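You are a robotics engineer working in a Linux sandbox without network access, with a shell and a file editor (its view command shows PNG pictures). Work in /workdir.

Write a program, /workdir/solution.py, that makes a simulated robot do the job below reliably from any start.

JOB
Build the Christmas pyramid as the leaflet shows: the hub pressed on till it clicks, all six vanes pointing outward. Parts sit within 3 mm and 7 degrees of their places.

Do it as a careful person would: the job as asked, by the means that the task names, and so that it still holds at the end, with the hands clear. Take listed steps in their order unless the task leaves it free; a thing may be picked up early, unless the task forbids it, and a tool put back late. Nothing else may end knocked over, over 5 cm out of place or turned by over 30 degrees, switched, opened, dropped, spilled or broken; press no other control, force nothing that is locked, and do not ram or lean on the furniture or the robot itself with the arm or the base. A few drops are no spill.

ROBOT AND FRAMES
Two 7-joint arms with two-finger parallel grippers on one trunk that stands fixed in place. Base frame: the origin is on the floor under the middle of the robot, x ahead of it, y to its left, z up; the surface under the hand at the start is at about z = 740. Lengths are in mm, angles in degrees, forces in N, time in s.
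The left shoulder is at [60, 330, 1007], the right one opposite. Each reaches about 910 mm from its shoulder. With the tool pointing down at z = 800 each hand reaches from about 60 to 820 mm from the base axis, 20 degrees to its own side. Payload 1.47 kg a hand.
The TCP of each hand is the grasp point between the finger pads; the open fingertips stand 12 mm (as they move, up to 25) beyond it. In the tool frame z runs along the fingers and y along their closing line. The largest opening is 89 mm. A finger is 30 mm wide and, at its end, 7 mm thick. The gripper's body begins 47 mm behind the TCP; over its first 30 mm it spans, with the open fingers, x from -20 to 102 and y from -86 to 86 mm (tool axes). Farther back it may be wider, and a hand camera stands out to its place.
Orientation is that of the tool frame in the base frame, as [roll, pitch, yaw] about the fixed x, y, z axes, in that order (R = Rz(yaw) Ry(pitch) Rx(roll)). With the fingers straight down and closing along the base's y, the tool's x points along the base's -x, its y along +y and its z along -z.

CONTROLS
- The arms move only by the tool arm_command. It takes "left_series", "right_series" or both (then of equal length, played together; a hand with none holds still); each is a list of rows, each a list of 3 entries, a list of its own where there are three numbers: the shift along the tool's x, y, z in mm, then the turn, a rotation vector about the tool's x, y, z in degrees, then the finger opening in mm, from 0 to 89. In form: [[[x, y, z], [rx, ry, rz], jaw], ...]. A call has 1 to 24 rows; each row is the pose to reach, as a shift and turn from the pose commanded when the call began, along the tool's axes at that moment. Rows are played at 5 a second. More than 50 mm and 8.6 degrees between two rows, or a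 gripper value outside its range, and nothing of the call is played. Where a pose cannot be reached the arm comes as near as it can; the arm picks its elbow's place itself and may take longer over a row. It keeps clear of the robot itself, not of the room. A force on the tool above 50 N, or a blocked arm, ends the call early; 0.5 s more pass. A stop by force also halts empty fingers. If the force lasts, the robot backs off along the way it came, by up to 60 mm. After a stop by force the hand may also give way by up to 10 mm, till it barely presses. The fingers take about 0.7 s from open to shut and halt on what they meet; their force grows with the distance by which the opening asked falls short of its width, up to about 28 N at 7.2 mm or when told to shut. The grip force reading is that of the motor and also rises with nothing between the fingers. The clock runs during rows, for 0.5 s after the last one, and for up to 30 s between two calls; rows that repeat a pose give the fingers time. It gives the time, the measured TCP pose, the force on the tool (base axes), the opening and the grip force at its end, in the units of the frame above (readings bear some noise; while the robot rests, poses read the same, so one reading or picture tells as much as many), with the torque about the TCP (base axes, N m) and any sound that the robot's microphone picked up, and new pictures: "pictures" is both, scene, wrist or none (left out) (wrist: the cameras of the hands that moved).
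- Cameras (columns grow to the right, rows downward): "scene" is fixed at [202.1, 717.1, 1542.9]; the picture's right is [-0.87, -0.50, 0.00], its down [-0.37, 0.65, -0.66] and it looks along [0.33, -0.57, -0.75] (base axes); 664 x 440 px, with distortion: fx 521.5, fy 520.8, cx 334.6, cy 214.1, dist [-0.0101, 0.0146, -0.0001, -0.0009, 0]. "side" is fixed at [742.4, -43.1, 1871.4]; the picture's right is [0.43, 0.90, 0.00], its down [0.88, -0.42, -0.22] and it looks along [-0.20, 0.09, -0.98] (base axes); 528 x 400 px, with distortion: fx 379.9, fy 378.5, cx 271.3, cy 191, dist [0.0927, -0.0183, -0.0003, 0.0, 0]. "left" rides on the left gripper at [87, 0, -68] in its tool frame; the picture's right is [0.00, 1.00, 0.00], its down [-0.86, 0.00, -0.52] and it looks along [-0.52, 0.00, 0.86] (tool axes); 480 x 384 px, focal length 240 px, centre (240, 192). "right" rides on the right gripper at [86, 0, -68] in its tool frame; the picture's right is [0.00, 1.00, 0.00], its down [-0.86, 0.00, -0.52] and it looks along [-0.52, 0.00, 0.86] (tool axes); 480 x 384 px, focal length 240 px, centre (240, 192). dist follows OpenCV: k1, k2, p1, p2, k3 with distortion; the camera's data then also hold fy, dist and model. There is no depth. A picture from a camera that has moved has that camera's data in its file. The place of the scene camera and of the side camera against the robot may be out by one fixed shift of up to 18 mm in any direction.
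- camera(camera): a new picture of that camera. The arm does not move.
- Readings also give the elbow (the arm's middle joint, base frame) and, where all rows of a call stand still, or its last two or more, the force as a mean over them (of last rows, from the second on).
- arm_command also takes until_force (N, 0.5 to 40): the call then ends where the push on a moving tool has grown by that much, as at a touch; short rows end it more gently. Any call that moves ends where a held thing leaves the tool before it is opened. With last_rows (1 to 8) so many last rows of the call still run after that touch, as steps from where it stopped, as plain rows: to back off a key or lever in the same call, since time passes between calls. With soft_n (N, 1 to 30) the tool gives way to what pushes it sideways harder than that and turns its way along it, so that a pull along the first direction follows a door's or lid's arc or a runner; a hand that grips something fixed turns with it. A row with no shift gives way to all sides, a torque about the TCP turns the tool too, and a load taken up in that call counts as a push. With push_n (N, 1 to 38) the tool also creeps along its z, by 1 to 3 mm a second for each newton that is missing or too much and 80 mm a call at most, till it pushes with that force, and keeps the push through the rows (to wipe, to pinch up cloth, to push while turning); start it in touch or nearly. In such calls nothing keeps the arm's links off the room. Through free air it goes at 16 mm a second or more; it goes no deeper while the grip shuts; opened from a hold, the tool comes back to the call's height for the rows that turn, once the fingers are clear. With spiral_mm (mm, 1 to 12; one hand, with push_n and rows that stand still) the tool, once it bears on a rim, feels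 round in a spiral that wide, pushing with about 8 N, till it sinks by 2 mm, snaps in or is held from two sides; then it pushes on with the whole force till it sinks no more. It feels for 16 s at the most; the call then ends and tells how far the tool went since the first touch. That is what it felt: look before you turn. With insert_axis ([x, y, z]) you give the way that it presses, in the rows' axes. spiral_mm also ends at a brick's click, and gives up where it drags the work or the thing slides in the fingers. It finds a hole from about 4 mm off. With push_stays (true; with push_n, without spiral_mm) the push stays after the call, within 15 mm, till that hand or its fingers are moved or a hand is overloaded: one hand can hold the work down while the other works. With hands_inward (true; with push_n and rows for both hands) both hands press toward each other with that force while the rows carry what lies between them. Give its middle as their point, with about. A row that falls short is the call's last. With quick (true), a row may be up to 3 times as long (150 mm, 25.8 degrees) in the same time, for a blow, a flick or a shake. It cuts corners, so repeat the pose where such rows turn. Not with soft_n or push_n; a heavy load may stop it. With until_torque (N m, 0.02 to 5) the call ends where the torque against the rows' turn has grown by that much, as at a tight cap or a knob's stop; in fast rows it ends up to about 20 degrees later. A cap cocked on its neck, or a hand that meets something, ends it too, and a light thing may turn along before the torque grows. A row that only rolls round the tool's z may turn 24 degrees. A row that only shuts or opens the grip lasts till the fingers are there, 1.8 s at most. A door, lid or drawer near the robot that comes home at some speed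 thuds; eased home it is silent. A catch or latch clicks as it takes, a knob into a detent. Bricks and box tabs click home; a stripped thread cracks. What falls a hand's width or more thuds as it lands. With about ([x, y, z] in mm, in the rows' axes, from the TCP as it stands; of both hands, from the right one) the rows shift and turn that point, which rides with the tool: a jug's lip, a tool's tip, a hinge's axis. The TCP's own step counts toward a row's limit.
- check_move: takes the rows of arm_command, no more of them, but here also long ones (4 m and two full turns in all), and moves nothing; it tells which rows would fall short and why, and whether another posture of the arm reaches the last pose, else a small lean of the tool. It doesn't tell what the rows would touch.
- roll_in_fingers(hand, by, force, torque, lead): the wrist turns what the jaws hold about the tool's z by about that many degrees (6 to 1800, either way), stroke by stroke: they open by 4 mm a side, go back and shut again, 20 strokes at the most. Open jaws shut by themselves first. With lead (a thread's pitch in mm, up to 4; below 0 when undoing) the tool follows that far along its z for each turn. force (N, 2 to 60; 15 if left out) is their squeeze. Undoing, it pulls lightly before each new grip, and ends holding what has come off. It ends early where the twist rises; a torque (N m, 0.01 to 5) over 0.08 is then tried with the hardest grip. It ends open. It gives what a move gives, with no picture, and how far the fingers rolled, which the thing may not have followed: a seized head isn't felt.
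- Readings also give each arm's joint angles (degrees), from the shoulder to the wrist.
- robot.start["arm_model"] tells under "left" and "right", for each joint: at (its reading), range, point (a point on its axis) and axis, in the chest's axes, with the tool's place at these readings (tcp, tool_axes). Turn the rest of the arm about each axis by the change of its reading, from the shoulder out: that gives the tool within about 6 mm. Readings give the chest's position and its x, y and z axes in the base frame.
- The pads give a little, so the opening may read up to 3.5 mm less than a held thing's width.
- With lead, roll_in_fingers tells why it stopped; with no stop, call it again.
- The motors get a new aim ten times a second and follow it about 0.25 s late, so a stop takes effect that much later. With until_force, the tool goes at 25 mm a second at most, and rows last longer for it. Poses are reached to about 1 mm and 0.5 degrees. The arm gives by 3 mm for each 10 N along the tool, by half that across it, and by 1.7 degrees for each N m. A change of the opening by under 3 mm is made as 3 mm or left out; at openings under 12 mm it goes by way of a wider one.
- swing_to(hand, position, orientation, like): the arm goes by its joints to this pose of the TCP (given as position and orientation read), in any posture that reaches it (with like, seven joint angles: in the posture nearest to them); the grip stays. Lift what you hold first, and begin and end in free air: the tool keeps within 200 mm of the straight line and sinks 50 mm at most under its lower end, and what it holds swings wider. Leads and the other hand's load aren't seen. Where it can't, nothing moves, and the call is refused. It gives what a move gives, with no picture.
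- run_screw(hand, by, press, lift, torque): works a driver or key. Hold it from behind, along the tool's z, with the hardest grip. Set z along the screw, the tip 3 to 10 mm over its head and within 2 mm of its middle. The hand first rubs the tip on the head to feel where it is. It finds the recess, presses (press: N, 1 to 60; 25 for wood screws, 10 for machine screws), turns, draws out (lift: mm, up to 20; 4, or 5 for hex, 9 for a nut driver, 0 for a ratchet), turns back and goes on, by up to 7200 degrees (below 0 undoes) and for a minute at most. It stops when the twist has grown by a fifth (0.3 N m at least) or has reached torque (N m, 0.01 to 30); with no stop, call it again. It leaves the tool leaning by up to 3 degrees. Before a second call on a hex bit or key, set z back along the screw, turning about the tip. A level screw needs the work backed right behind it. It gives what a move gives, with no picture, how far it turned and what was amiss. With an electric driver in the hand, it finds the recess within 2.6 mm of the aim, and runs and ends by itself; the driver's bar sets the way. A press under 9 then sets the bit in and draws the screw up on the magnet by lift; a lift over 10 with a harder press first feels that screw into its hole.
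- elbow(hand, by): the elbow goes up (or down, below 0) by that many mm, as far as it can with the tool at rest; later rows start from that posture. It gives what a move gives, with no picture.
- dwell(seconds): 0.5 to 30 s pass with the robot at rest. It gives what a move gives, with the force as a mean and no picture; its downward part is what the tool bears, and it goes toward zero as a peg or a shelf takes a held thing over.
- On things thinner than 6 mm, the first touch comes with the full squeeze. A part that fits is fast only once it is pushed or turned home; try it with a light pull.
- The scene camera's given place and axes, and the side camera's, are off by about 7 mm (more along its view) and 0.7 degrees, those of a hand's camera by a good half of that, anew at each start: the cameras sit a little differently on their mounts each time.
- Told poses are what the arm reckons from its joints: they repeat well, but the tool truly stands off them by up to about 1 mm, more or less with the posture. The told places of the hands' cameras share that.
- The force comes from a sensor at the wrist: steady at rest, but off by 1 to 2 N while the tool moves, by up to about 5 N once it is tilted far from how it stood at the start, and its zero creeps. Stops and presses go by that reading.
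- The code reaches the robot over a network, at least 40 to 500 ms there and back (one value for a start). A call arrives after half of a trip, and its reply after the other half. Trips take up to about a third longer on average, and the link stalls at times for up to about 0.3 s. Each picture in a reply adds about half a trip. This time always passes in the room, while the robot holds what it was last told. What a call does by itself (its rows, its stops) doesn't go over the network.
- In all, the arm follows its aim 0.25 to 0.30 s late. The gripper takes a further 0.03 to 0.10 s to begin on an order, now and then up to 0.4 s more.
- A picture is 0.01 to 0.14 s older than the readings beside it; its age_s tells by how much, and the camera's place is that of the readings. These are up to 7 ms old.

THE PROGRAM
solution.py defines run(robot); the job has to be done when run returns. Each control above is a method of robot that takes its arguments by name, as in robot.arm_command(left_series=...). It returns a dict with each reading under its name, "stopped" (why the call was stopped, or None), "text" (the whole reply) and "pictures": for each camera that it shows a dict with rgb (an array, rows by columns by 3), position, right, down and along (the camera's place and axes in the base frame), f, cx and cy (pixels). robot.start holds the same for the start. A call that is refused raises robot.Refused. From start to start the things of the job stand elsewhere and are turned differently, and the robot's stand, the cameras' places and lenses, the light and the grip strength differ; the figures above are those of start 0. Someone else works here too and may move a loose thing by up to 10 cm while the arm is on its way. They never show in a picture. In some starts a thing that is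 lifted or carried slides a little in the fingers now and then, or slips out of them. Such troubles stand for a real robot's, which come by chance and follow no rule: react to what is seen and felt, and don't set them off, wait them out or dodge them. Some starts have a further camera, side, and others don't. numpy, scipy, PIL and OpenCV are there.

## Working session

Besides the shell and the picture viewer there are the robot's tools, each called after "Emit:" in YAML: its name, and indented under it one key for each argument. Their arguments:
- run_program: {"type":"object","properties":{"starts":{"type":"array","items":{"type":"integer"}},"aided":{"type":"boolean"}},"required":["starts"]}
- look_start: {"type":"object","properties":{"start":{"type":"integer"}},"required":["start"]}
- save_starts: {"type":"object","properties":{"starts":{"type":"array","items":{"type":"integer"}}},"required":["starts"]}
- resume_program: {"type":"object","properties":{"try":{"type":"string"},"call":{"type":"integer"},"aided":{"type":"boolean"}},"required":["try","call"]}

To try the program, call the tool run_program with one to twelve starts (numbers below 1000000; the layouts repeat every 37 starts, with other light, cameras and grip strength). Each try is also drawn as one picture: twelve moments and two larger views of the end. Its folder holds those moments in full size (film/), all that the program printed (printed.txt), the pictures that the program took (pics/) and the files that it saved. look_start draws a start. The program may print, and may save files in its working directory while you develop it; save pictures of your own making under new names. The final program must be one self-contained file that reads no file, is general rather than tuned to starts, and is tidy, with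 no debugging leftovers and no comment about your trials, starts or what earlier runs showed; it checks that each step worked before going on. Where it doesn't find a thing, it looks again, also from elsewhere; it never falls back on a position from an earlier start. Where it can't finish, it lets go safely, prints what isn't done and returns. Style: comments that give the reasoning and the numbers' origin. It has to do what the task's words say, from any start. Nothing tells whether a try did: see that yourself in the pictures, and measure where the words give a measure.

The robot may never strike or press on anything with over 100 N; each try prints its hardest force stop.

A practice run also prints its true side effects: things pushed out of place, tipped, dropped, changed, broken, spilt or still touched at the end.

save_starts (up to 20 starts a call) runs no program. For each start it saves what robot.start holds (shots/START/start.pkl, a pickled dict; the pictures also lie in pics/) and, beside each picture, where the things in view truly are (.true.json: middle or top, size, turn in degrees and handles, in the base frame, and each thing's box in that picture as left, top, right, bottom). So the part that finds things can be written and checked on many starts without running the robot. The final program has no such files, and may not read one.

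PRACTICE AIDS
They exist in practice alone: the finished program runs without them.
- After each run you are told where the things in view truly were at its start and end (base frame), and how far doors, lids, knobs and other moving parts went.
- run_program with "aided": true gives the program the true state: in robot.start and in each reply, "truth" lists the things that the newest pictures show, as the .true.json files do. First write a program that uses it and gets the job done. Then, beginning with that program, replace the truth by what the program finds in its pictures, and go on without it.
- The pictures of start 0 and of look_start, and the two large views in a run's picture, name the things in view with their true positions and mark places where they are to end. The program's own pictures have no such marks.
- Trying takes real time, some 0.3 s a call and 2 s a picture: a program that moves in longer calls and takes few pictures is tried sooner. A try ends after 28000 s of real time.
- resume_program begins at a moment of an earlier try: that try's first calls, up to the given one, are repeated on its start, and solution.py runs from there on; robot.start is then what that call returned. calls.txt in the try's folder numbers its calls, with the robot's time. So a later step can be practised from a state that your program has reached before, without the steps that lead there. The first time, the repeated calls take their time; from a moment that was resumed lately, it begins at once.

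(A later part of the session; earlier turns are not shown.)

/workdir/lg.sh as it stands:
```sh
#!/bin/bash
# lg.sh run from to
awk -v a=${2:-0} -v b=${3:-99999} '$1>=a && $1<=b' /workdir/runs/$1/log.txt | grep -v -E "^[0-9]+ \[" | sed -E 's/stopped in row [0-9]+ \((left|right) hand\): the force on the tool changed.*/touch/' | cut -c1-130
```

Emit:
run_program:
  starts: [149,124,125,126,127,128,129,130,131,132,133,134]

```text
start 149: the program ran to its end; ended at 2103 s after 1278 calls; force stops 0; side effects: none; picture: runs/025_start149/film.png
truly, at the start (base frame, mm): pyramid base middle [716.0, -42.0, 760.0], turned -102.0 degrees; platter spindle middle [882.0, 252.0, 833.0], turned 71.0 degrees; little fir middle [606.0, 352.0, 770.0], turned 153.0 degrees; little fir middle [522.0, 164.0, 770.0], turned -160.0 degrees; little fir middle [746.0, 352.0, 770.0], turned -63.0 degrees; turned post middle [723.0, 210.0, 822.0], turned -90.0 degrees; turned post middle [723.0, 150.0, 822.0], turned -90.0 degrees; red bridge bar middle [562.0, -3.0, 748.0], turned -93.0 degrees; red candle middle [613.0, 270.0, 781.0], turned -90.0 degrees; red candle middle [613.0, 210.0, 781.0], turned -90.0 degrees; red candle middle [613.0, 150.0, 781.0], turned -90.0 degrees; red candle middle [668.0, 270.0, 781.0], turned -90.0 degrees; wooden vane middle [872.0, -44.0, 749.0], turned 83.0 degrees; wooden vane middle [758.0, -205.0, 759.0], turned -166.0 degrees; wooden vane middle [914.0, -381.0, 749.0], turned -91.0 degrees; wooden vane middle [703.0, -387.0, 768.0], turned -90.0 degrees
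truly, at the end (base frame, mm): pyramid base middle [688.0, -31.0, 760.0], turned -91.0 degrees; platter spindle middle [688.0, -31.0, 839.0], turned 90.0 degrees; little fir middle [672.0, -59.0, 801.0], turned 165.0 degrees; little fir middle [721.0, -31.0, 801.0], turned 169.0 degrees; little fir middle [672.0, -3.0, 801.0], turned -12.0 degrees; turned post middle [690.0, 43.0, 824.0], turned -48.0 degrees; turned post middle [687.0, -105.0, 824.0], turned -117.0 degrees; red bridge bar middle [689.0, -31.0, 892.0], turned -91.0 degrees; red candle middle [622.0, -94.0, 802.0], turned -146.0 degrees; red candle middle [625.0, 35.0, 802.0], turned 100.0 degrees; red candle middle [751.0, -96.0, 802.0], turned -44.0 degrees; red candle middle [753.0, 31.0, 802.0], turned -83.0 degrees; wooden vane middle [637.0, -65.0, 956.0], turned -147.0 degrees; wooden vane middle [692.0, -92.0, 956.0], turned -87.0 degrees; wooden vane middle [634.0, -3.0, 956.0], turned 153.0 degrees; wooden vane middle [743.0, -58.0, 956.0], turned -27.0 degrees
Trying again: the bar could not be brought to a seat as it was held.
Trying again: the bar is not where it was.
Trying again: the candle has slid in the fingers.
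Trying again: the left arm finds no clear way.
Trying again: the left arm finds no clear way.
Trying again: the left arm finds no clear way.
The pyramid is built.

start 124: the program ran to its end; ended at 1572 s after 1098 calls; force stops 0; side effects: none; picture: runs/025_start124/film.png
truly, at the start (base frame, mm): pyramid base middle [565.0, -132.0, 760.0], turned -87.0 degrees; platter spindle middle [528.0, 302.0, 833.0], turned -100.0 degrees; little fir middle [466.0, 34.0, 770.0], turned -52.0 degrees; little fir middle [336.0, 67.0, 770.0], turned -13.0 degrees; little fir middle [569.0, 21.0, 770.0], turned -137.0 degrees; turned post middle [523.0, 160.0, 822.0], turned -90.0 degrees; turned post middle [523.0, 100.0, 822.0], turned -90.0 degrees; red bridge bar middle [391.0, -65.0, 748.0], turned -87.0 degrees; red candle middle [413.0, 220.0, 781.0], turned -90.0 degrees; red candle middle [413.0, 160.0, 781.0], turned -90.0 degrees; red candle middle [413.0, 100.0, 781.0], turned -90.0 degrees; red candle middle [468.0, 220.0, 781.0], turned -90.0 degrees; wooden vane middle [450.0, -378.0, 749.0], turned -87.0 degrees; wooden vane middle [699.0, -334.0, 750.0], turned 84.0 degrees; wooden vane middle [551.0, -518.0, 760.0], turned 72.0 degrees; wooden vane middle [593.0, -295.0, 760.0], turned -121.0 degrees
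truly, at the end (base frame, mm): pyramid base middle [565.0, -132.0, 760.0], turned -87.0 degrees; platter spindle middle [565.0, -132.0, 839.0], turned 94.0 degrees; little fir middle [547.0, -105.0, 801.0], turned 114.0 degrees; little fir middle [551.0, -162.0, 801.0], turned -172.0 degrees; little fir middle [598.0, -129.0, 801.0], turned -150.0 degrees; turned post middle [562.0, -58.0, 824.0], turned -74.0 degrees; turned post middle [569.0, -206.0, 824.0], turned -98.0 degrees; red bridge bar middle [565.0, -132.0, 892.0], turned -88.0 degrees; red candle middle [632.0, -193.0, 802.0], turned -71.0 degrees; red candle middle [626.0, -65.0, 802.0], turned -124.0 degrees; red candle middle [504.0, -199.0, 802.0], turned 126.0 degrees; red candle middle [498.0, -72.0, 802.0], turned 67.0 degrees; wooden vane middle [559.0, -71.0, 956.0], turned 96.0 degrees; wooden vane middle [516.0, -168.0, 956.0], turned -144.0 degrees; wooden vane middle [621.0, -157.0, 956.0], turned -24.0 degrees; wooden vane middle [615.0, -96.0, 956.0], turned 36.0 degrees
Trying again: the vane has slid in the fingers.
Trying again: the vane has slid in the fingers.
The pyramid is built.

start 125: the program ran to its end; ended at 1673 s after 1039 calls; force stops 0; side effects: none; picture: runs/025_start125/film.png
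truly, at the start (base frame, mm): pyramid base middle [531.0, 39.0, 760.0], turned -89.0 degrees; platter spindle middle [623.0, 230.0, 833.0], turned 176.0 degrees; little fir middle [696.0, 36.0, 770.0], turned -138.0 degrees; little fir middle [522.0, 193.0, 770.0], turned -124.0 degrees; little fir middle [735.0, 217.0, 770.0], turned 36.0 degrees; turned post middle [539.0, 326.0, 822.0], turned -90.0 degrees; turned post middle [539.0, 266.0, 822.0], turned -90.0 degrees; red bridge bar middle [328.0, 98.0, 748.0], turned 95.0 degrees; red candle middle [429.0, 386.0, 781.0], turned -90.0 degrees; red candle middle [429.0, 326.0, 781.0], turned -90.0 degrees; red candle middle [429.0, 266.0, 781.0], turned -90.0 degrees; red candle middle [484.0, 386.0, 781.0], turned -90.0 degrees; wooden vane middle [690.0, -294.0, 750.0], turned 61.0 degrees; wooden vane middle [384.0, 71.0, 749.0], turned 76.0 degrees; wooden vane middle [678.0, -114.0, 760.0], turned 151.0 degrees; wooden vane middle [389.0, -245.0, 749.0], turned 165.0 degrees
truly, at the end (base frame, mm): pyramid base middle [531.0, 39.0, 760.0], turned -89.0 degrees; platter spindle middle [531.0, 39.0, 839.0], turned -151.0 degrees; little fir middle [514.0, 11.0, 801.0], turned -83.0 degrees; little fir middle [563.0, 39.0, 801.0], turned -159.0 degrees; little fir middle [515.0, 68.0, 801.0], turned 65.0 degrees; turned post middle [530.0, 113.0, 824.0], turned -106.0 degrees; turned post middle [532.0, -35.0, 824.0], turned -115.0 degrees; red bridge bar middle [531.0, 39.0, 892.0], turned 91.0 degrees; red candle middle [466.0, 103.0, 802.0], turned 108.0 degrees; red candle middle [468.0, -26.0, 802.0], turned 143.0 degrees; red candle middle [595.0, -24.0, 802.0], turned 74.0 degrees; red candle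 middle [593.0, 104.0, 802.0], turned -113.0 degrees; wooden vane middle [531.0, -22.0, 956.0], turned -90.0 degrees; wooden vane middle [478.0, 8.0, 956.0], turned -150.0 degrees; wooden vane middle [584.0, 9.0, 956.0], turned -30.0 degrees; wooden vane middle [531.0, 100.0, 956.0], turned 90.0 degrees
The pyramid is built.

start 126: the program ran to its end; ended at 1601 s after 1103 calls; force stops 0; side effects: none; picture: runs/025_start126/film.png
truly, at the start (base frame, mm): pyramid base middle [673.0, 74.0, 760.0], turned -91.0 degrees; platter spindle middle [749.0, 376.0, 833.0], turned -150.0 degrees; little fir middle [439.0, 146.0, 770.0], turned 100.0 degrees; little fir middle [768.0, 207.0, 770.0], turned 121.0 degrees; little fir middle [552.0, 179.0, 770.0], turned 80.0 degrees; turned post middle [603.0, 331.0, 822.0], turned -91.0 degrees; turned post middle [602.0, 271.0, 822.0], turned -91.0 degrees; red bridge bar middle [492.0, 14.0, 748.0], turned -46.0 degrees; red candle middle [495.0, 393.0, 781.0], turned -91.0 degrees; red candle middle [494.0, 333.0, 781.0], turned -91.0 degrees; red candle middle [492.0, 273.0, 781.0], turned -91.0 degrees; red candle middle [550.0, 392.0, 781.0], turned -91.0 degrees; wooden vane middle [612.0, -116.0, 760.0], turned -117.0 degrees; wooden vane middle [475.0, -273.0, 749.0], turned -70.0 degrees; wooden vane middle [800.0, -100.0, 749.0], turned -84.0 degrees; wooden vane middle [878.0, -292.0, 749.0], turned -162.0 degrees
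truly, at the end (base frame, mm): pyramid base middle [673.0, 74.0, 760.0], turned -91.0 degrees; platter spindle middle [673.0, 74.0, 839.0], turned -151.0 degrees; little fir middle [706.0, 74.0, 801.0], turned -115.0 degrees; little fir middle [657.0, 103.0, 801.0], turned 75.0 degrees; little fir middle [656.0, 46.0, 801.0], turned -22.0 degrees; turned post middle [673.0, 0.0, 824.0], turned 179.0 degrees; turned post middle [674.0, 148.0, 824.0], turned -116.0 degrees; red bridge bar middle [674.0, 74.0, 892.0], turned -90.0 degrees; red candle middle [609.0, 11.0, 802.0], turned 50.0 degrees; red candle middle [610.0, 139.0, 802.0], turned 9.0 degrees; red candle middle [737.0, 10.0, 802.0], turned -106.0 degrees; red candle middle [738.0, 138.0, 802.0], turned -7.0 degrees; wooden vane middle [724.0, 39.0, 956.0], turned -34.0 degrees; wooden vane middle [678.0, 135.0, 956.0], turned 86.0 degrees; wooden vane middle [618.0, 47.0, 956.0], turned -154.0 degrees; wooden vane middle [669.0, 13.0, 956.0], turned -94.0 degrees
Trying again: the vane has slipped out of the fingers.
The pyramid is built.

start 127: the program ran to its end; ended at 2000 s after 1255 calls; force stops 0; side effects: none; picture: runs/025_start127/film.png
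truly, at the start (base frame, mm): pyramid base middle [648.0, -58.0, 760.0], turned -86.0 degrees; platter spindle middle [670.0, 369.0, 833.0], turned 133.0 degrees; little fir middle [520.0, 54.0, 751.0], turned -177.0 degrees; little fir middle [553.0, 394.0, 770.0], turned 114.0 degrees; little fir middle [688.0, 79.0, 770.0], turned -86.0 degrees; turned post middle [619.0, 199.0, 822.0], turned -89.0 degrees; turned post middle [621.0, 139.0, 822.0], turned -89.0 degrees; red bridge bar middle [461.0, -3.0, 748.0], turned -83.0 degrees; red candle middle [508.0, 257.0, 781.0], turned -89.0 degrees; red candle middle [509.0, 197.0, 781.0], turned -89.0 degrees; red candle middle [511.0, 137.0, 781.0], turned -89.0 degrees; red candle middle [563.0, 258.0, 781.0], turned -89.0 degrees; wooden vane middle [635.0, -216.0, 749.0], turned -37.0 degrees; wooden vane middle [485.0, -367.0, 749.0], turned 162.0 degrees; wooden vane middle [810.0, 39.0, 749.0], turned 89.0 degrees; wooden vane middle [581.0, -504.0, 759.0], turned 110.0 degrees
truly, at the end (base frame, mm): pyramid base middle [648.0, -58.0, 760.0], turned -86.0 degrees; platter spindle middle [648.0, -58.0, 839.0], turned 95.0 degrees; little fir middle [634.0, -88.0, 801.0], turned -82.0 degrees; little fir middle [630.0, -31.0, 801.0], turned -109.0 degrees; little fir middle [681.0, -55.0, 801.0], turned -13.0 degrees; turned post middle [643.0, 16.0, 824.0], turned -102.0 degrees; turned post middle [654.0, -132.0, 824.0], turned -146.0 degrees; red bridge bar middle [648.0, -58.0, 892.0], turned -85.0 degrees; red candle middle [708.0, 11.0, 802.0], turned -82.0 degrees; red candle middle [580.0, 1.0, 802.0], turned -151.0 degrees; red candle middle [717.0, -117.0, 802.0], turned 138.0 degrees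; red candle middle [590.0, -127.0, 802.0], turned 84.0 degrees; wooden vane middle [607.0, -103.0, 956.0], turned -133.0 degrees; wooden vane middle [690.0, -14.0, 956.0], turned 47.0 degrees; wooden vane middle [666.0, -117.0, 956.0], turned -73.0 degrees; wooden vane middle [708.0, -72.0, 956.0], turned -13.0 degrees
Trying again: the fir has slipped out of the fingers.
The pyramid is built.

start 128: the program ran to its end; ended at 1623 s after 1122 calls; force stops 0; side effects: none; picture: runs/025_start128/film.png
truly, at the start (base frame, mm): pyramid base middle [639.0, -103.0, 760.0], turned -92.0 degrees; platter spindle middle [774.0, 213.0, 833.0], turned 117.0 degrees; little fir middle [642.0, 364.0, 770.0], turned 114.0 degrees; little fir middle [702.0, 336.0, 770.0], turned 15.0 degrees; little fir middle [785.0, 63.0, 770.0], turned 15.0 degrees; turned post middle [619.0, 166.0, 822.0], turned -91.0 degrees; turned post middle [617.0, 106.0, 822.0], turned -91.0 degrees; red bridge bar middle [442.0, -69.0, 748.0], turned -109.0 degrees; red candle middle [510.0, 228.0, 781.0], turned -91.0 degrees; red candle middle [509.0, 168.0, 781.0], turned -91.0 degrees; red candle middle [507.0, 108.0, 781.0], turned -91.0 degrees; red candle middle [565.0, 227.0, 781.0], turned -91.0 degrees; wooden vane middle [625.0, -353.0, 768.0], turned -86.0 degrees; wooden vane middle [690.0, -349.0, 768.0], turned -86.0 degrees; wooden vane middle [815.0, -453.0, 749.0], turned -107.0 degrees; wooden vane middle [557.0, -488.0, 749.0], turned -94.0 degrees
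truly, at the end (base frame, mm): pyramid base middle [639.0, -103.0, 760.0], turned -92.0 degrees; platter spindle middle [639.0, -103.0, 839.0], turned 85.0 degrees; little fir middle [625.0, -73.0, 801.0], turned 127.0 degrees; little fir middle [620.0, -130.0, 801.0], turned 15.0 degrees; little fir middle [672.0, -105.0, 801.0], turned 96.0 degrees; turned post middle [637.0, -177.0, 824.0], turned -48.0 degrees; turned post middle [642.0, -29.0, 824.0], turned -43.0 degrees; red bridge bar middle [639.0, -103.0, 892.0], turned -92.0 degrees; red candle middle [705.0, -41.0, 802.0], turned -72.0 degrees; red candle middle [577.0, -37.0, 802.0], turned 83.0 degrees; red candle middle [701.0, -168.0, 802.0], turned 105.0 degrees; red candle middle [573.0, -165.0, 802.0], turned 80.0 degrees; wooden vane middle [642.0, -42.0, 956.0], turned 87.0 degrees; wooden vane middle [690.0, -136.0, 956.0], turned -33.0 degrees; wooden vane middle [584.0, -130.0, 956.0], turned -153.0 degrees; wooden vane middle [587.0, -69.0, 956.0], turned 147.0 degrees
Trying again: the hub is not where it was.
Trying again: the vane cannot be gripped where it seems to lie.
Trying again: the vane cannot be gripped where it seems to lie.
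The pyramid is built.

start 129: the program ran to its end; ended at 1624 s after 1150 calls; force stops 0; side effects: none; picture: runs/025_start129/film.png
truly, at the start (base frame, mm): pyramid base middle [678.0, 76.0, 760.0], turned 109.0 degrees; platter spindle middle [772.0, 274.0, 833.0], turned -171.0 degrees; little fir middle [577.0, 452.0, 770.0], turned 102.0 degrees; little fir middle [445.0, 431.0, 770.0], turned -35.0 degrees; little fir middle [443.0, 175.0, 770.0], turned 146.0 degrees; turned post middle [623.0, 310.0, 822.0], turned -90.0 degrees; turned post middle [623.0, 250.0, 822.0], turned -90.0 degrees; red bridge bar middle [493.0, 2.0, 748.0], turned -69.0 degrees; red candle middle [513.0, 370.0, 781.0], turned -90.0 degrees; red candle middle [513.0, 310.0, 781.0], turned -90.0 degrees; red candle middle [513.0, 250.0, 781.0], turned -90.0 degrees; red candle middle [568.0, 370.0, 781.0], turned -90.0 degrees; wooden vane middle [612.0, -74.0, 749.0], turned -7.0 degrees; wooden vane middle [885.0, -247.0, 749.0], turned -44.0 degrees; wooden vane middle [783.0, -123.0, 749.0], turned -109.0 degrees; wooden vane middle [525.0, -291.0, 750.0], turned -83.0 degrees
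truly, at the end (base frame, mm): pyramid base middle [638.0, 80.0, 760.0], turned 112.0 degrees; platter spindle middle [638.0, 80.0, 839.0], turned -124.0 degrees; little fir middle [668.0, 95.0, 801.0], turned -134.0 degrees; little fir middle [611.0, 98.0, 801.0], turned -157.0 degrees; little fir middle [636.0, 48.0, 801.0], turned 90.0 degrees; turned post middle [666.0, 12.0, 824.0], turned -124.0 degrees; turned post middle [610.0, 149.0, 824.0], turned -60.0 degrees; red bridge bar middle [639.0, 80.0, 892.0], turned -68.0 degrees; red candle middle [555.0, 116.0, 802.0], turned -164.0 degrees; red candle middle [722.0, 45.0, 802.0], turned -24.0 degrees; red candle middle [603.0, -3.0, 802.0], turned 130.0 degrees; red candle middle [674.0, 164.0, 802.0], turned -86.0 degrees; wooden vane middle [608.0, 133.0, 956.0], turned 120.0 degrees; wooden vane middle [608.0, 27.0, 956.0], turned -120.0 degrees; wooden vane middle [577.0, 80.0, 956.0], turned -180.0 degrees; wooden vane middle [669.0, 133.0, 956.0], turned 60.0 degrees
Trying again: the vane is not in its seat.
Trying again: the fingers met something on their way to the vane.
The pyramid is built.

start 130: the program ran to its end; ended at 1942 s after 1217 calls; force stops 0; side effects: none; picture: runs/025_start130/film.png
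truly, at the start (base frame, mm): pyramid base middle [669.0, -7.0, 760.0], turned -2.0 degrees; platter spindle middle [669.0, 228.0, 838.0], turned -87.0 degrees; little fir middle [514.0, 41.0, 770.0], turned 25.0 degrees; little fir middle [546.0, 355.0, 770.0], turned 58.0 degrees; little fir middle [767.0, 153.0, 770.0], turned -153.0 degrees; turned post middle [582.0, 223.0, 822.0], turned -87.0 degrees; turned post middle [585.0, 163.0, 822.0], turned -87.0 degrees; red bridge bar middle [474.0, -96.0, 748.0], turned 109.0 degrees; red candle middle [469.0, 277.0, 781.0], turned -87.0 degrees; red candle middle [472.0, 217.0, 781.0], turned -87.0 degrees; red candle middle [475.0, 157.0, 781.0], turned -87.0 degrees; red candle middle [524.0, 280.0, 781.0], turned -87.0 degrees; wooden vane middle [603.0, -257.0, 768.0], turned -90.0 degrees; wooden vane middle [775.0, -410.0, 760.0], turned 157.0 degrees; wooden vane middle [727.0, -166.0, 760.0], turned -100.0 degrees; wooden vane middle [529.0, -340.0, 749.0], turned -72.0 degrees
truly, at the end (base frame, mm): pyramid base middle [669.0, -7.0, 760.0], turned -2.0 degrees; platter spindle middle [669.0, -7.0, 839.0], turned -126.0 degrees; little fir middle [699.0, 6.0, 801.0], turned -164.0 degrees; little fir middle [643.0, 13.0, 801.0], turned -178.0 degrees; little fir middle [666.0, -39.0, 801.0], turned -154.0 degrees; turned post middle [744.0, -9.0, 824.0], turned 175.0 degrees; turned post middle [596.0, -4.0, 824.0], turned -104.0 degrees; red bridge bar middle [670.0, -6.0, 892.0], turned -2.0 degrees; red candle middle [603.0, -68.0, 802.0], turned 15.0 degrees; red candle middle [731.0, -73.0, 802.0], turned -112.0 degrees; red candle middle [608.0, 60.0, 802.0], turned 148.0 degrees; red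 candle middle [736.0, 55.0, 802.0], turned 153.0 degrees; wooden vane middle [731.0, -13.0, 956.0], turned -6.0 degrees; wooden vane middle [634.0, -56.0, 956.0], turned -126.0 degrees; wooden vane middle [706.0, 43.0, 956.0], turned 54.0 degrees; wooden vane middle [645.0, 49.0, 956.0], turned 114.0 degrees
Trying again: the bar is not where it was.
Trying again: the bar has slipped out of the fingers.
Trying again: the vane has slid in the fingers.
The pyramid is built.

start 131: the program ran to its end; ended at 1635 s after 1050 calls; force stops 0; side effects: none; picture: runs/025_start131/film.png
truly, at the start (base frame, mm): pyramid base middle [469.0, 47.0, 760.0], turned -90.0 degrees; platter spindle middle [559.0, 324.0, 838.0], turned -88.0 degrees; little fir middle [660.0, 275.0, 770.0], turned 62.0 degrees; little fir middle [580.0, 184.0, 770.0], turned -79.0 degrees; little fir middle [358.0, 473.0, 770.0], turned 38.0 degrees; turned post middle [472.0, 321.0, 822.0], turned -88.0 degrees; turned post middle [475.0, 261.0, 822.0], turned -88.0 degrees; red bridge bar middle [298.0, 75.0, 748.0], turned -69.0 degrees; red candle middle [360.0, 376.0, 781.0], turned -88.0 degrees; red candle middle [362.0, 316.0, 781.0], turned -88.0 degrees; red candle middle [365.0, 256.0, 781.0], turned -88.0 degrees; red candle middle [415.0, 379.0, 781.0], turned -88.0 degrees; wooden vane middle [662.0, -261.0, 749.0], turned 10.0 degrees; wooden vane middle [630.0, -118.0, 749.0], turned -68.0 degrees; wooden vane middle [468.0, -132.0, 760.0], turned -85.0 degrees; wooden vane middle [371.0, -334.0, 749.0], turned -62.0 degrees
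truly, at the end (base frame, mm): pyramid base middle [469.0, 47.0, 760.0], turned -90.0 degrees; platter spindle middle [469.0, 47.0, 839.0], turned -151.0 degrees; little fir middle [453.0, 76.0, 801.0], turned 40.0 degrees; little fir middle [502.0, 46.0, 801.0], turned -22.0 degrees; little fir middle [452.0, 19.0, 801.0], turned -87.0 degrees; turned post middle [469.0, 121.0, 824.0], turned -77.0 degrees; turned post middle [469.0, -27.0, 824.0], turned -102.0 degrees; red bridge bar middle [469.0, 47.0, 892.0], turned -90.0 degrees; red candle middle [405.0, 111.0, 802.0], turned 107.0 degrees; red candle middle [533.0, 111.0, 802.0], turned -54.0 degrees; red candle middle [533.0, -16.0, 802.0], turned -48.0 degrees; red candle middle [405.0, -18.0, 802.0], turned 80.0 degrees; wooden vane middle [466.0, -15.0, 956.0], turned -92.0 degrees; wooden vane middle [417.0, 79.0, 956.0], turned 148.0 degrees; wooden vane middle [521.0, 14.0, 956.0], turned -32.0 degrees; wooden vane middle [471.0, 108.0, 956.0], turned 88.0 degrees
The pyramid is built.

start 132: the program ran to its end; ended at 1632 s after 1113 calls; force stops 0; side effects: none; picture: runs/025_start132/film.png
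truly, at the start (base frame, mm): pyramid base middle [588.0, 0.0, 760.0], turned -90.0 degrees; platter spindle middle [714.0, 176.0, 833.0], turned -80.0 degrees; little fir middle [493.0, 421.0, 770.0], turned 15.0 degrees; little fir middle [572.0, 402.0, 770.0], turned -90.0 degrees; little fir middle [383.0, 318.0, 770.0], turned 121.0 degrees; turned post middle [573.0, 265.0, 822.0], turned -86.0 degrees; turned post middle [577.0, 205.0, 822.0], turned -86.0 degrees; red bridge bar middle [428.0, 62.0, 748.0], turned 65.0 degrees; red candle middle [460.0, 318.0, 781.0], turned -86.0 degrees; red candle middle [464.0, 258.0, 781.0], turned -86.0 degrees; red candle middle [467.0, 198.0, 781.0], turned -86.0 degrees; red candle middle [515.0, 321.0, 781.0], turned -86.0 degrees; wooden vane middle [423.0, -75.0, 749.0], turned 26.0 degrees; wooden vane middle [399.0, -297.0, 749.0], turned -71.0 degrees; wooden vane middle [786.0, -216.0, 749.0], turned -104.0 degrees; wooden vane middle [595.0, -407.0, 760.0], turned 38.0 degrees
truly, at the end (base frame, mm): pyramid base middle [588.0, 0.0, 760.0], turned -90.0 degrees; platter spindle middle [588.0, 0.0, 839.0], turned -33.0 degrees; little fir middle [574.0, 29.0, 801.0], turned -139.0 degrees; little fir middle [621.0, -2.0, 801.0], turned 2.0 degrees; little fir middle [570.0, -27.0, 801.0], turned -25.0 degrees; turned post middle [588.0, -74.0, 824.0], turned -171.0 degrees; turned post middle [588.0, 74.0, 824.0], turned -91.0 degrees; red bridge bar middle [588.0, 0.0, 892.0], turned 90.0 degrees; red candle middle [524.0, 64.0, 802.0], turned -136.0 degrees; red candle middle [652.0, -64.0, 802.0], turned -56.0 degrees; red candle middle [652.0, 64.0, 802.0], turned 26.0 degrees; red candle middle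 [524.0, -64.0, 802.0], turned 47.0 degrees; wooden vane middle [640.0, -33.0, 956.0], turned -33.0 degrees; wooden vane middle [592.0, 61.0, 956.0], turned 87.0 degrees; wooden vane middle [585.0, -61.0, 956.0], turned -93.0 degrees; wooden vane middle [643.0, 28.0, 956.0], turned 27.0 degrees
The pyramid is built.

start 133: the program ran to its end; ended at 1874 s after 1081 calls; force stops 0; side effects: none; picture: runs/025_start133/film.png
truly, at the start (base frame, mm): pyramid base middle [491.0, -101.0, 760.0], turned 140.0 degrees; platter spindle middle [546.0, 166.0, 838.0], turned -92.0 degrees; little fir middle [271.0, 209.0, 770.0], turned 22.0 degrees; little fir middle [224.0, -66.0, 770.0], turned -60.0 degrees; little fir middle [394.0, 351.0, 770.0], turned 9.0 degrees; turned post middle [459.0, 169.0, 822.0], turned -92.0 degrees; turned post middle [457.0, 109.0, 822.0], turned -92.0 degrees; red bridge bar middle [311.0, -47.0, 748.0], turned -100.0 degrees; red candle middle [351.0, 232.0, 781.0], turned -92.0 degrees; red candle middle [349.0, 172.0, 781.0], turned -92.0 degrees; red candle middle [347.0, 112.0, 781.0], turned -92.0 degrees; red candle middle [406.0, 230.0, 781.0], turned -92.0 degrees; wooden vane middle [703.0, -366.0, 749.0], turned -29.0 degrees; wooden vane middle [266.0, -384.0, 749.0], turned -51.0 degrees; wooden vane middle [533.0, -307.0, 768.0], turned -90.0 degrees; wooden vane middle [403.0, -437.0, 768.0], turned -90.0 degrees
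truly, at the end (base frame, mm): pyramid base middle [491.0, -101.0, 760.0], turned 140.0 degrees; platter spindle middle [491.0, -101.0, 839.0], turned 21.0 degrees; little fir middle [459.0, -95.0, 801.0], turned -100.0 degrees; little fir middle [512.0, -75.0, 801.0], turned 39.0 degrees; little fir middle [503.0, -131.0, 801.0], turned 78.0 degrees; turned post middle [434.0, -54.0, 824.0], turned -106.0 degrees; turned post middle [548.0, -148.0, 824.0], turned -130.0 degrees; red bridge bar middle [491.0, -101.0, 892.0], turned -39.0 degrees; red candle middle [401.0, -109.0, 802.0], turned 179.0 degrees; red candle middle [483.0, -11.0, 802.0], turned -54.0 degrees; red candle middle [500.0, -191.0, 802.0], turned 151.0 degrees; red candle middle [581.0, -93.0, 802.0], turned -71.0 degrees; wooden vane middle [445.0, -60.0, 956.0], turned 139.0 degrees; wooden vane middle [479.0, -160.0, 956.0], turned -101.0 degrees; wooden vane middle [549.0, -81.0, 956.0], turned 19.0 degrees; wooden vane middle [503.0, -40.0, 956.0], turned 79.0 degrees
Trying again: the vane could not be brought to a seat as it was held.
The pyramid is built.

start 134: the program ran to its end; ended at 1637 s after 1129 calls; force stops 0; side effects: none; picture: runs/025_start134/film.png
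truly, at the start (base frame, mm): pyramid base middle [650.0, -80.0, 760.0], turned 73.0 degrees; platter spindle middle [571.0, 362.0, 833.0], turned 148.0 degrees; little fir middle [392.0, 120.0, 770.0], turned 125.0 degrees; little fir middle [430.0, 326.0, 770.0], turned -98.0 degrees; little fir middle [681.0, 292.0, 751.0], turned 175.0 degrees; turned post middle [573.0, 160.0, 822.0], turned -90.0 degrees; turned post middle [573.0, 100.0, 822.0], turned -90.0 degrees; red bridge bar middle [416.0, -42.0, 748.0], turned 106.0 degrees; red candle middle [463.0, 220.0, 781.0], turned -90.0 degrees; red candle middle [463.0, 160.0, 781.0], turned -90.0 degrees; red candle middle [463.0, 100.0, 781.0], turned -90.0 degrees; red candle middle [518.0, 220.0, 781.0], turned -90.0 degrees; wooden vane middle [683.0, -228.0, 749.0], turned -6.0 degrees; wooden vane middle [460.0, -370.0, 749.0], turned -141.0 degrees; wooden vane middle [628.0, -505.0, 760.0], turned 118.0 degrees; wooden vane middle [802.0, -517.0, 749.0], turned -71.0 degrees
truly, at the end (base frame, mm): pyramid base middle [650.0, -80.0, 760.0], turned 73.0 degrees; platter spindle middle [650.0, -80.0, 839.0], turned -47.0 degrees; little fir middle [681.0, -90.0, 801.0], turned 91.0 degrees; little fir middle [643.0, -48.0, 801.0], turned -32.0 degrees; little fir middle [626.0, -102.0, 801.0], turned 98.0 degrees; turned post middle [629.0, -151.0, 824.0], turned -137.0 degrees; turned post middle [672.0, -9.0, 824.0], turned -86.0 degrees; red bridge bar middle [651.0, -80.0, 892.0], turned 73.0 degrees; red candle middle [608.0, 0.0, 802.0], turned 78.0 degrees; red candle middle [693.0, -160.0, 802.0], turned 100.0 degrees; red candle middle [730.0, -37.0, 802.0], turned 91.0 degrees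; red candle middle [570.0, -123.0, 802.0], turned -115.0 degrees; wooden vane middle [590.0, -93.0, 956.0], turned -167.0 degrees; wooden vane middle [632.0, -138.0, 956.0], turned -107.0 degrees; wooden vane middle [709.0, -66.0, 956.0], turned 13.0 degrees; wooden vane middle [668.0, -21.0, 956.0], turned 73.0 degrees
The pyramid is built.
```

```bash
cd /workdir; grep -l CRASH runs/025*/log.txt; grep -h "final" runs/025*/log.txt | awk '{k=$3; if($4<0.6) low[k]++; n[k]++} END{for(k in n) print k,n[k],low[k]+0}'; grep -n "MISHAP\|drag" runs/025_start149/log.txt | cut -c1-150; grep -n "MISHAP\|drag" runs/025_start12[89]/log.txt runs/025_start133/log.txt| cut -c1-150
```

```text
vane 72 0
candle 48 0
134:412 MISHAP the bar could not be brought to a seat as it was held
137:420 MISHAP the bar is not where it was
142:434 drag [-45. 0. 0.] lw20l0t0(0.3,0.9)
145:444 dragged [-44. 0. 0.] [ 2.6 0.2 -0.1]
204:617 MISHAP the candle has slid in the fingers
417:1168 MISHAP the left arm finds no clear way
420:1173 MISHAP the left arm finds no clear way
423:1178 MISHAP the left arm finds no clear way
runs/025_start128/log.txt:210:633 MISHAP the hub is not where it was
runs/025_start128/log.txt:359:999 MISHAP the vane cannot be gripped where it seems to lie
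runs/025_start128/log.txt:371:1020 MISHAP the vane cannot be gripped where it seems to lie
runs/025_start129/log.txt:141:423 drag [-45. 0. 0.] lw20l-30t30(0.2,0.8)
runs/025_start129/log.txt:144:436 dragged [-42. 0. 0.] [5. 0.2 0.6]
runs/025_start129/log.txt:317:897 MISHAP the vane is not in its seat
runs/025_start129/log.txt:356:1001 MISHAP the fingers met something on their way to the vane
runs/025_start133/log.txt:362:985 MISHAP the vane could not be brought to a seat as it was held
```

View /workdir/runs/025_start149/film.png

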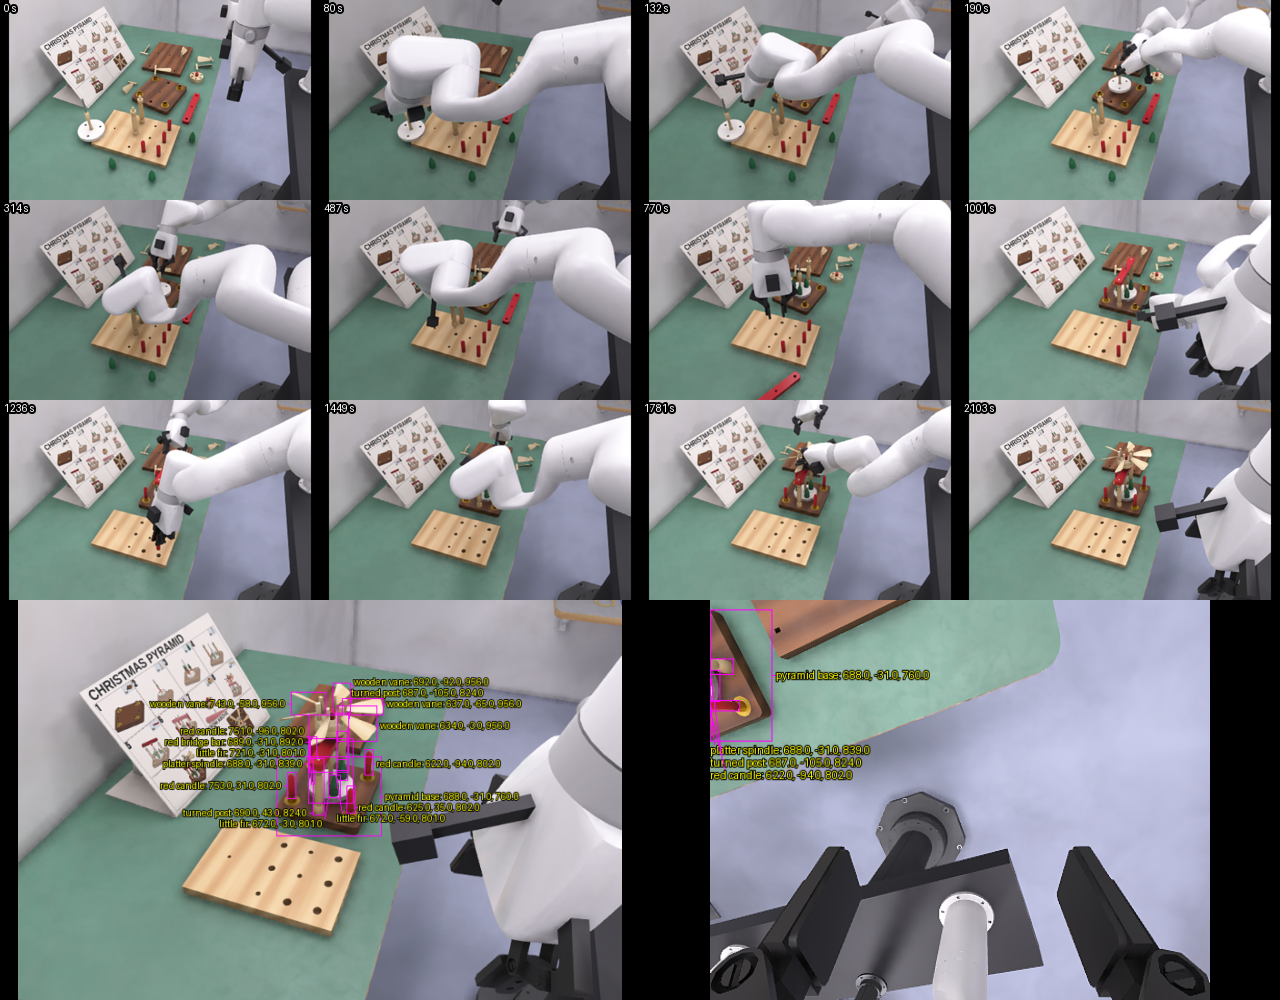

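```bash
cd /workdir && ls runs/025_start149; ./lg.sh 025_start149 1140 1200; ./lg.sh 025_start149 375 450
```

```text
calls.txt
film
film.png
log.txt
pics
printed.txt
rec.pkl
solution.py
states.pkl
1140 work [0.84 0.79] unsure 0.42 0.91 slip [ 0.4 -0.3 0.1 -0.1 1.1 0.4] h 0.4
1145 seated merit 0.77 [-0.1 -2.4 0.8] [-4.3 2.8 0.3]
1145 vane t=1871 cpu 299 no plan
1151 confirm vane merit 0.87 moved 2.7
1154 confirm vane merit 0.89 moved 1.0
1157 reach_in short 0.7 [ 0.2 0.9 -0.4]
1158 pinch width 2.4 of 2.4 [ 0.2 1. -0.4]
1162 held merit 0.91 [ 0.2 0.4 0.4 -0.4 0.2 0.2] width 2.4
1162 deliver 3.6 rw2l-170t39(0.0,0.0)=>lw2l40t64(0.9,1.2)
1164 refused right [-20. -31. -4. 123. 4. 76. -5.] [ 27. 31. 10. 85. 52. 41. 105.]
1168 MISHAP the left arm finds no clear way
1171 held merit 0.88 [ 0.4 -0.1 0.4 -0.4 -0.8 0.6] width 2.4
1171 deliver 3.7 rw2l-170t50(0.0,0.0)=>lw6l-60t60(0.2,2.0)
1173 MISHAP the left arm finds no clear way
1176 held merit 0.85 [ 0.3 0. 0.5 -0.2 -0.7 0.6] width 2.4
1176 deliver 3.8 rw2l-170t59(0.0,0.0)=>lw2l-40t64(0.9,1.4)
1178 MISHAP the left arm finds no clear way
1181 held merit 0.89 [ 0.4 0. 0.2 0.6 -0.7 0.8] width 2.4
1181 deliver 4.0 rw2l-170t50(0.0,0.0)=>lw6l20t20(0.3,2.2)
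1182 refused right [ 30. 31. 4. 84. 54. 43. 105.] [-20. -31. -4. 123. 3. 76. -5.]
376 seated merit 0.92 [ 0.2 0.1 -0.7] [-0.1 0. 0. ]
376 bar t=622 cpu 121 2.1 rw28l-15t15(0.9,0.5)-rw28l-15t15(0.9,0.7) [562. -3. 748.] tilt 1
392 confirm bar merit 0.90 moved 4.2
396 confirm bar merit 0.92 moved 1.3
399 reach_in short 0.4 [ 0.5 0.3 -0.8]
400 pinch width 28.0 of 28.0 [ 0.8 0.2 -0.3]
404 held merit 0.91 [-0.3 0.2 0.4 0.7 -0.4 0.2] width 28.0
404 deliver None
404 lay_down at [623. 387. 816.]
408 held merit 0.55 [-0.5 0.1 0.3 0.3 -0.4 0.3] width 28.0
410 ! r touch
412 MISHAP the bar could not be brought to a seat as it was held
412 bar t=691 cpu 131 3.9 lw16l-75t42(1.5,0.4)=>rw28l-30t30(0.0,0.6) [620. 382. 815.] tilt 50
420 confirm bar merit 0.09 moved 13.2
420 MISHAP the bar is not where it was
420 search ['bar'] [620.25 382.43 814.71]
434 refind base 0.59 362 [2.4 0.1]
434 rotor spindle 0.82 -> 0.82 279 [1.4 2. ]
434 found; missing []
434 drag [-45. 0. 0.] lw20l0t0(0.3,0.9)
442 reach_in short 1.1 [-0.2 0.3 -0.1]
443 pinch width 18.8 of 19.6 [-0.8 -0.1 0. ]
444 dragged [-44. 0. 0.] [ 2.6 0.2 -0.1]
446 search [] [672.87 -41.74 760.9 ]
```

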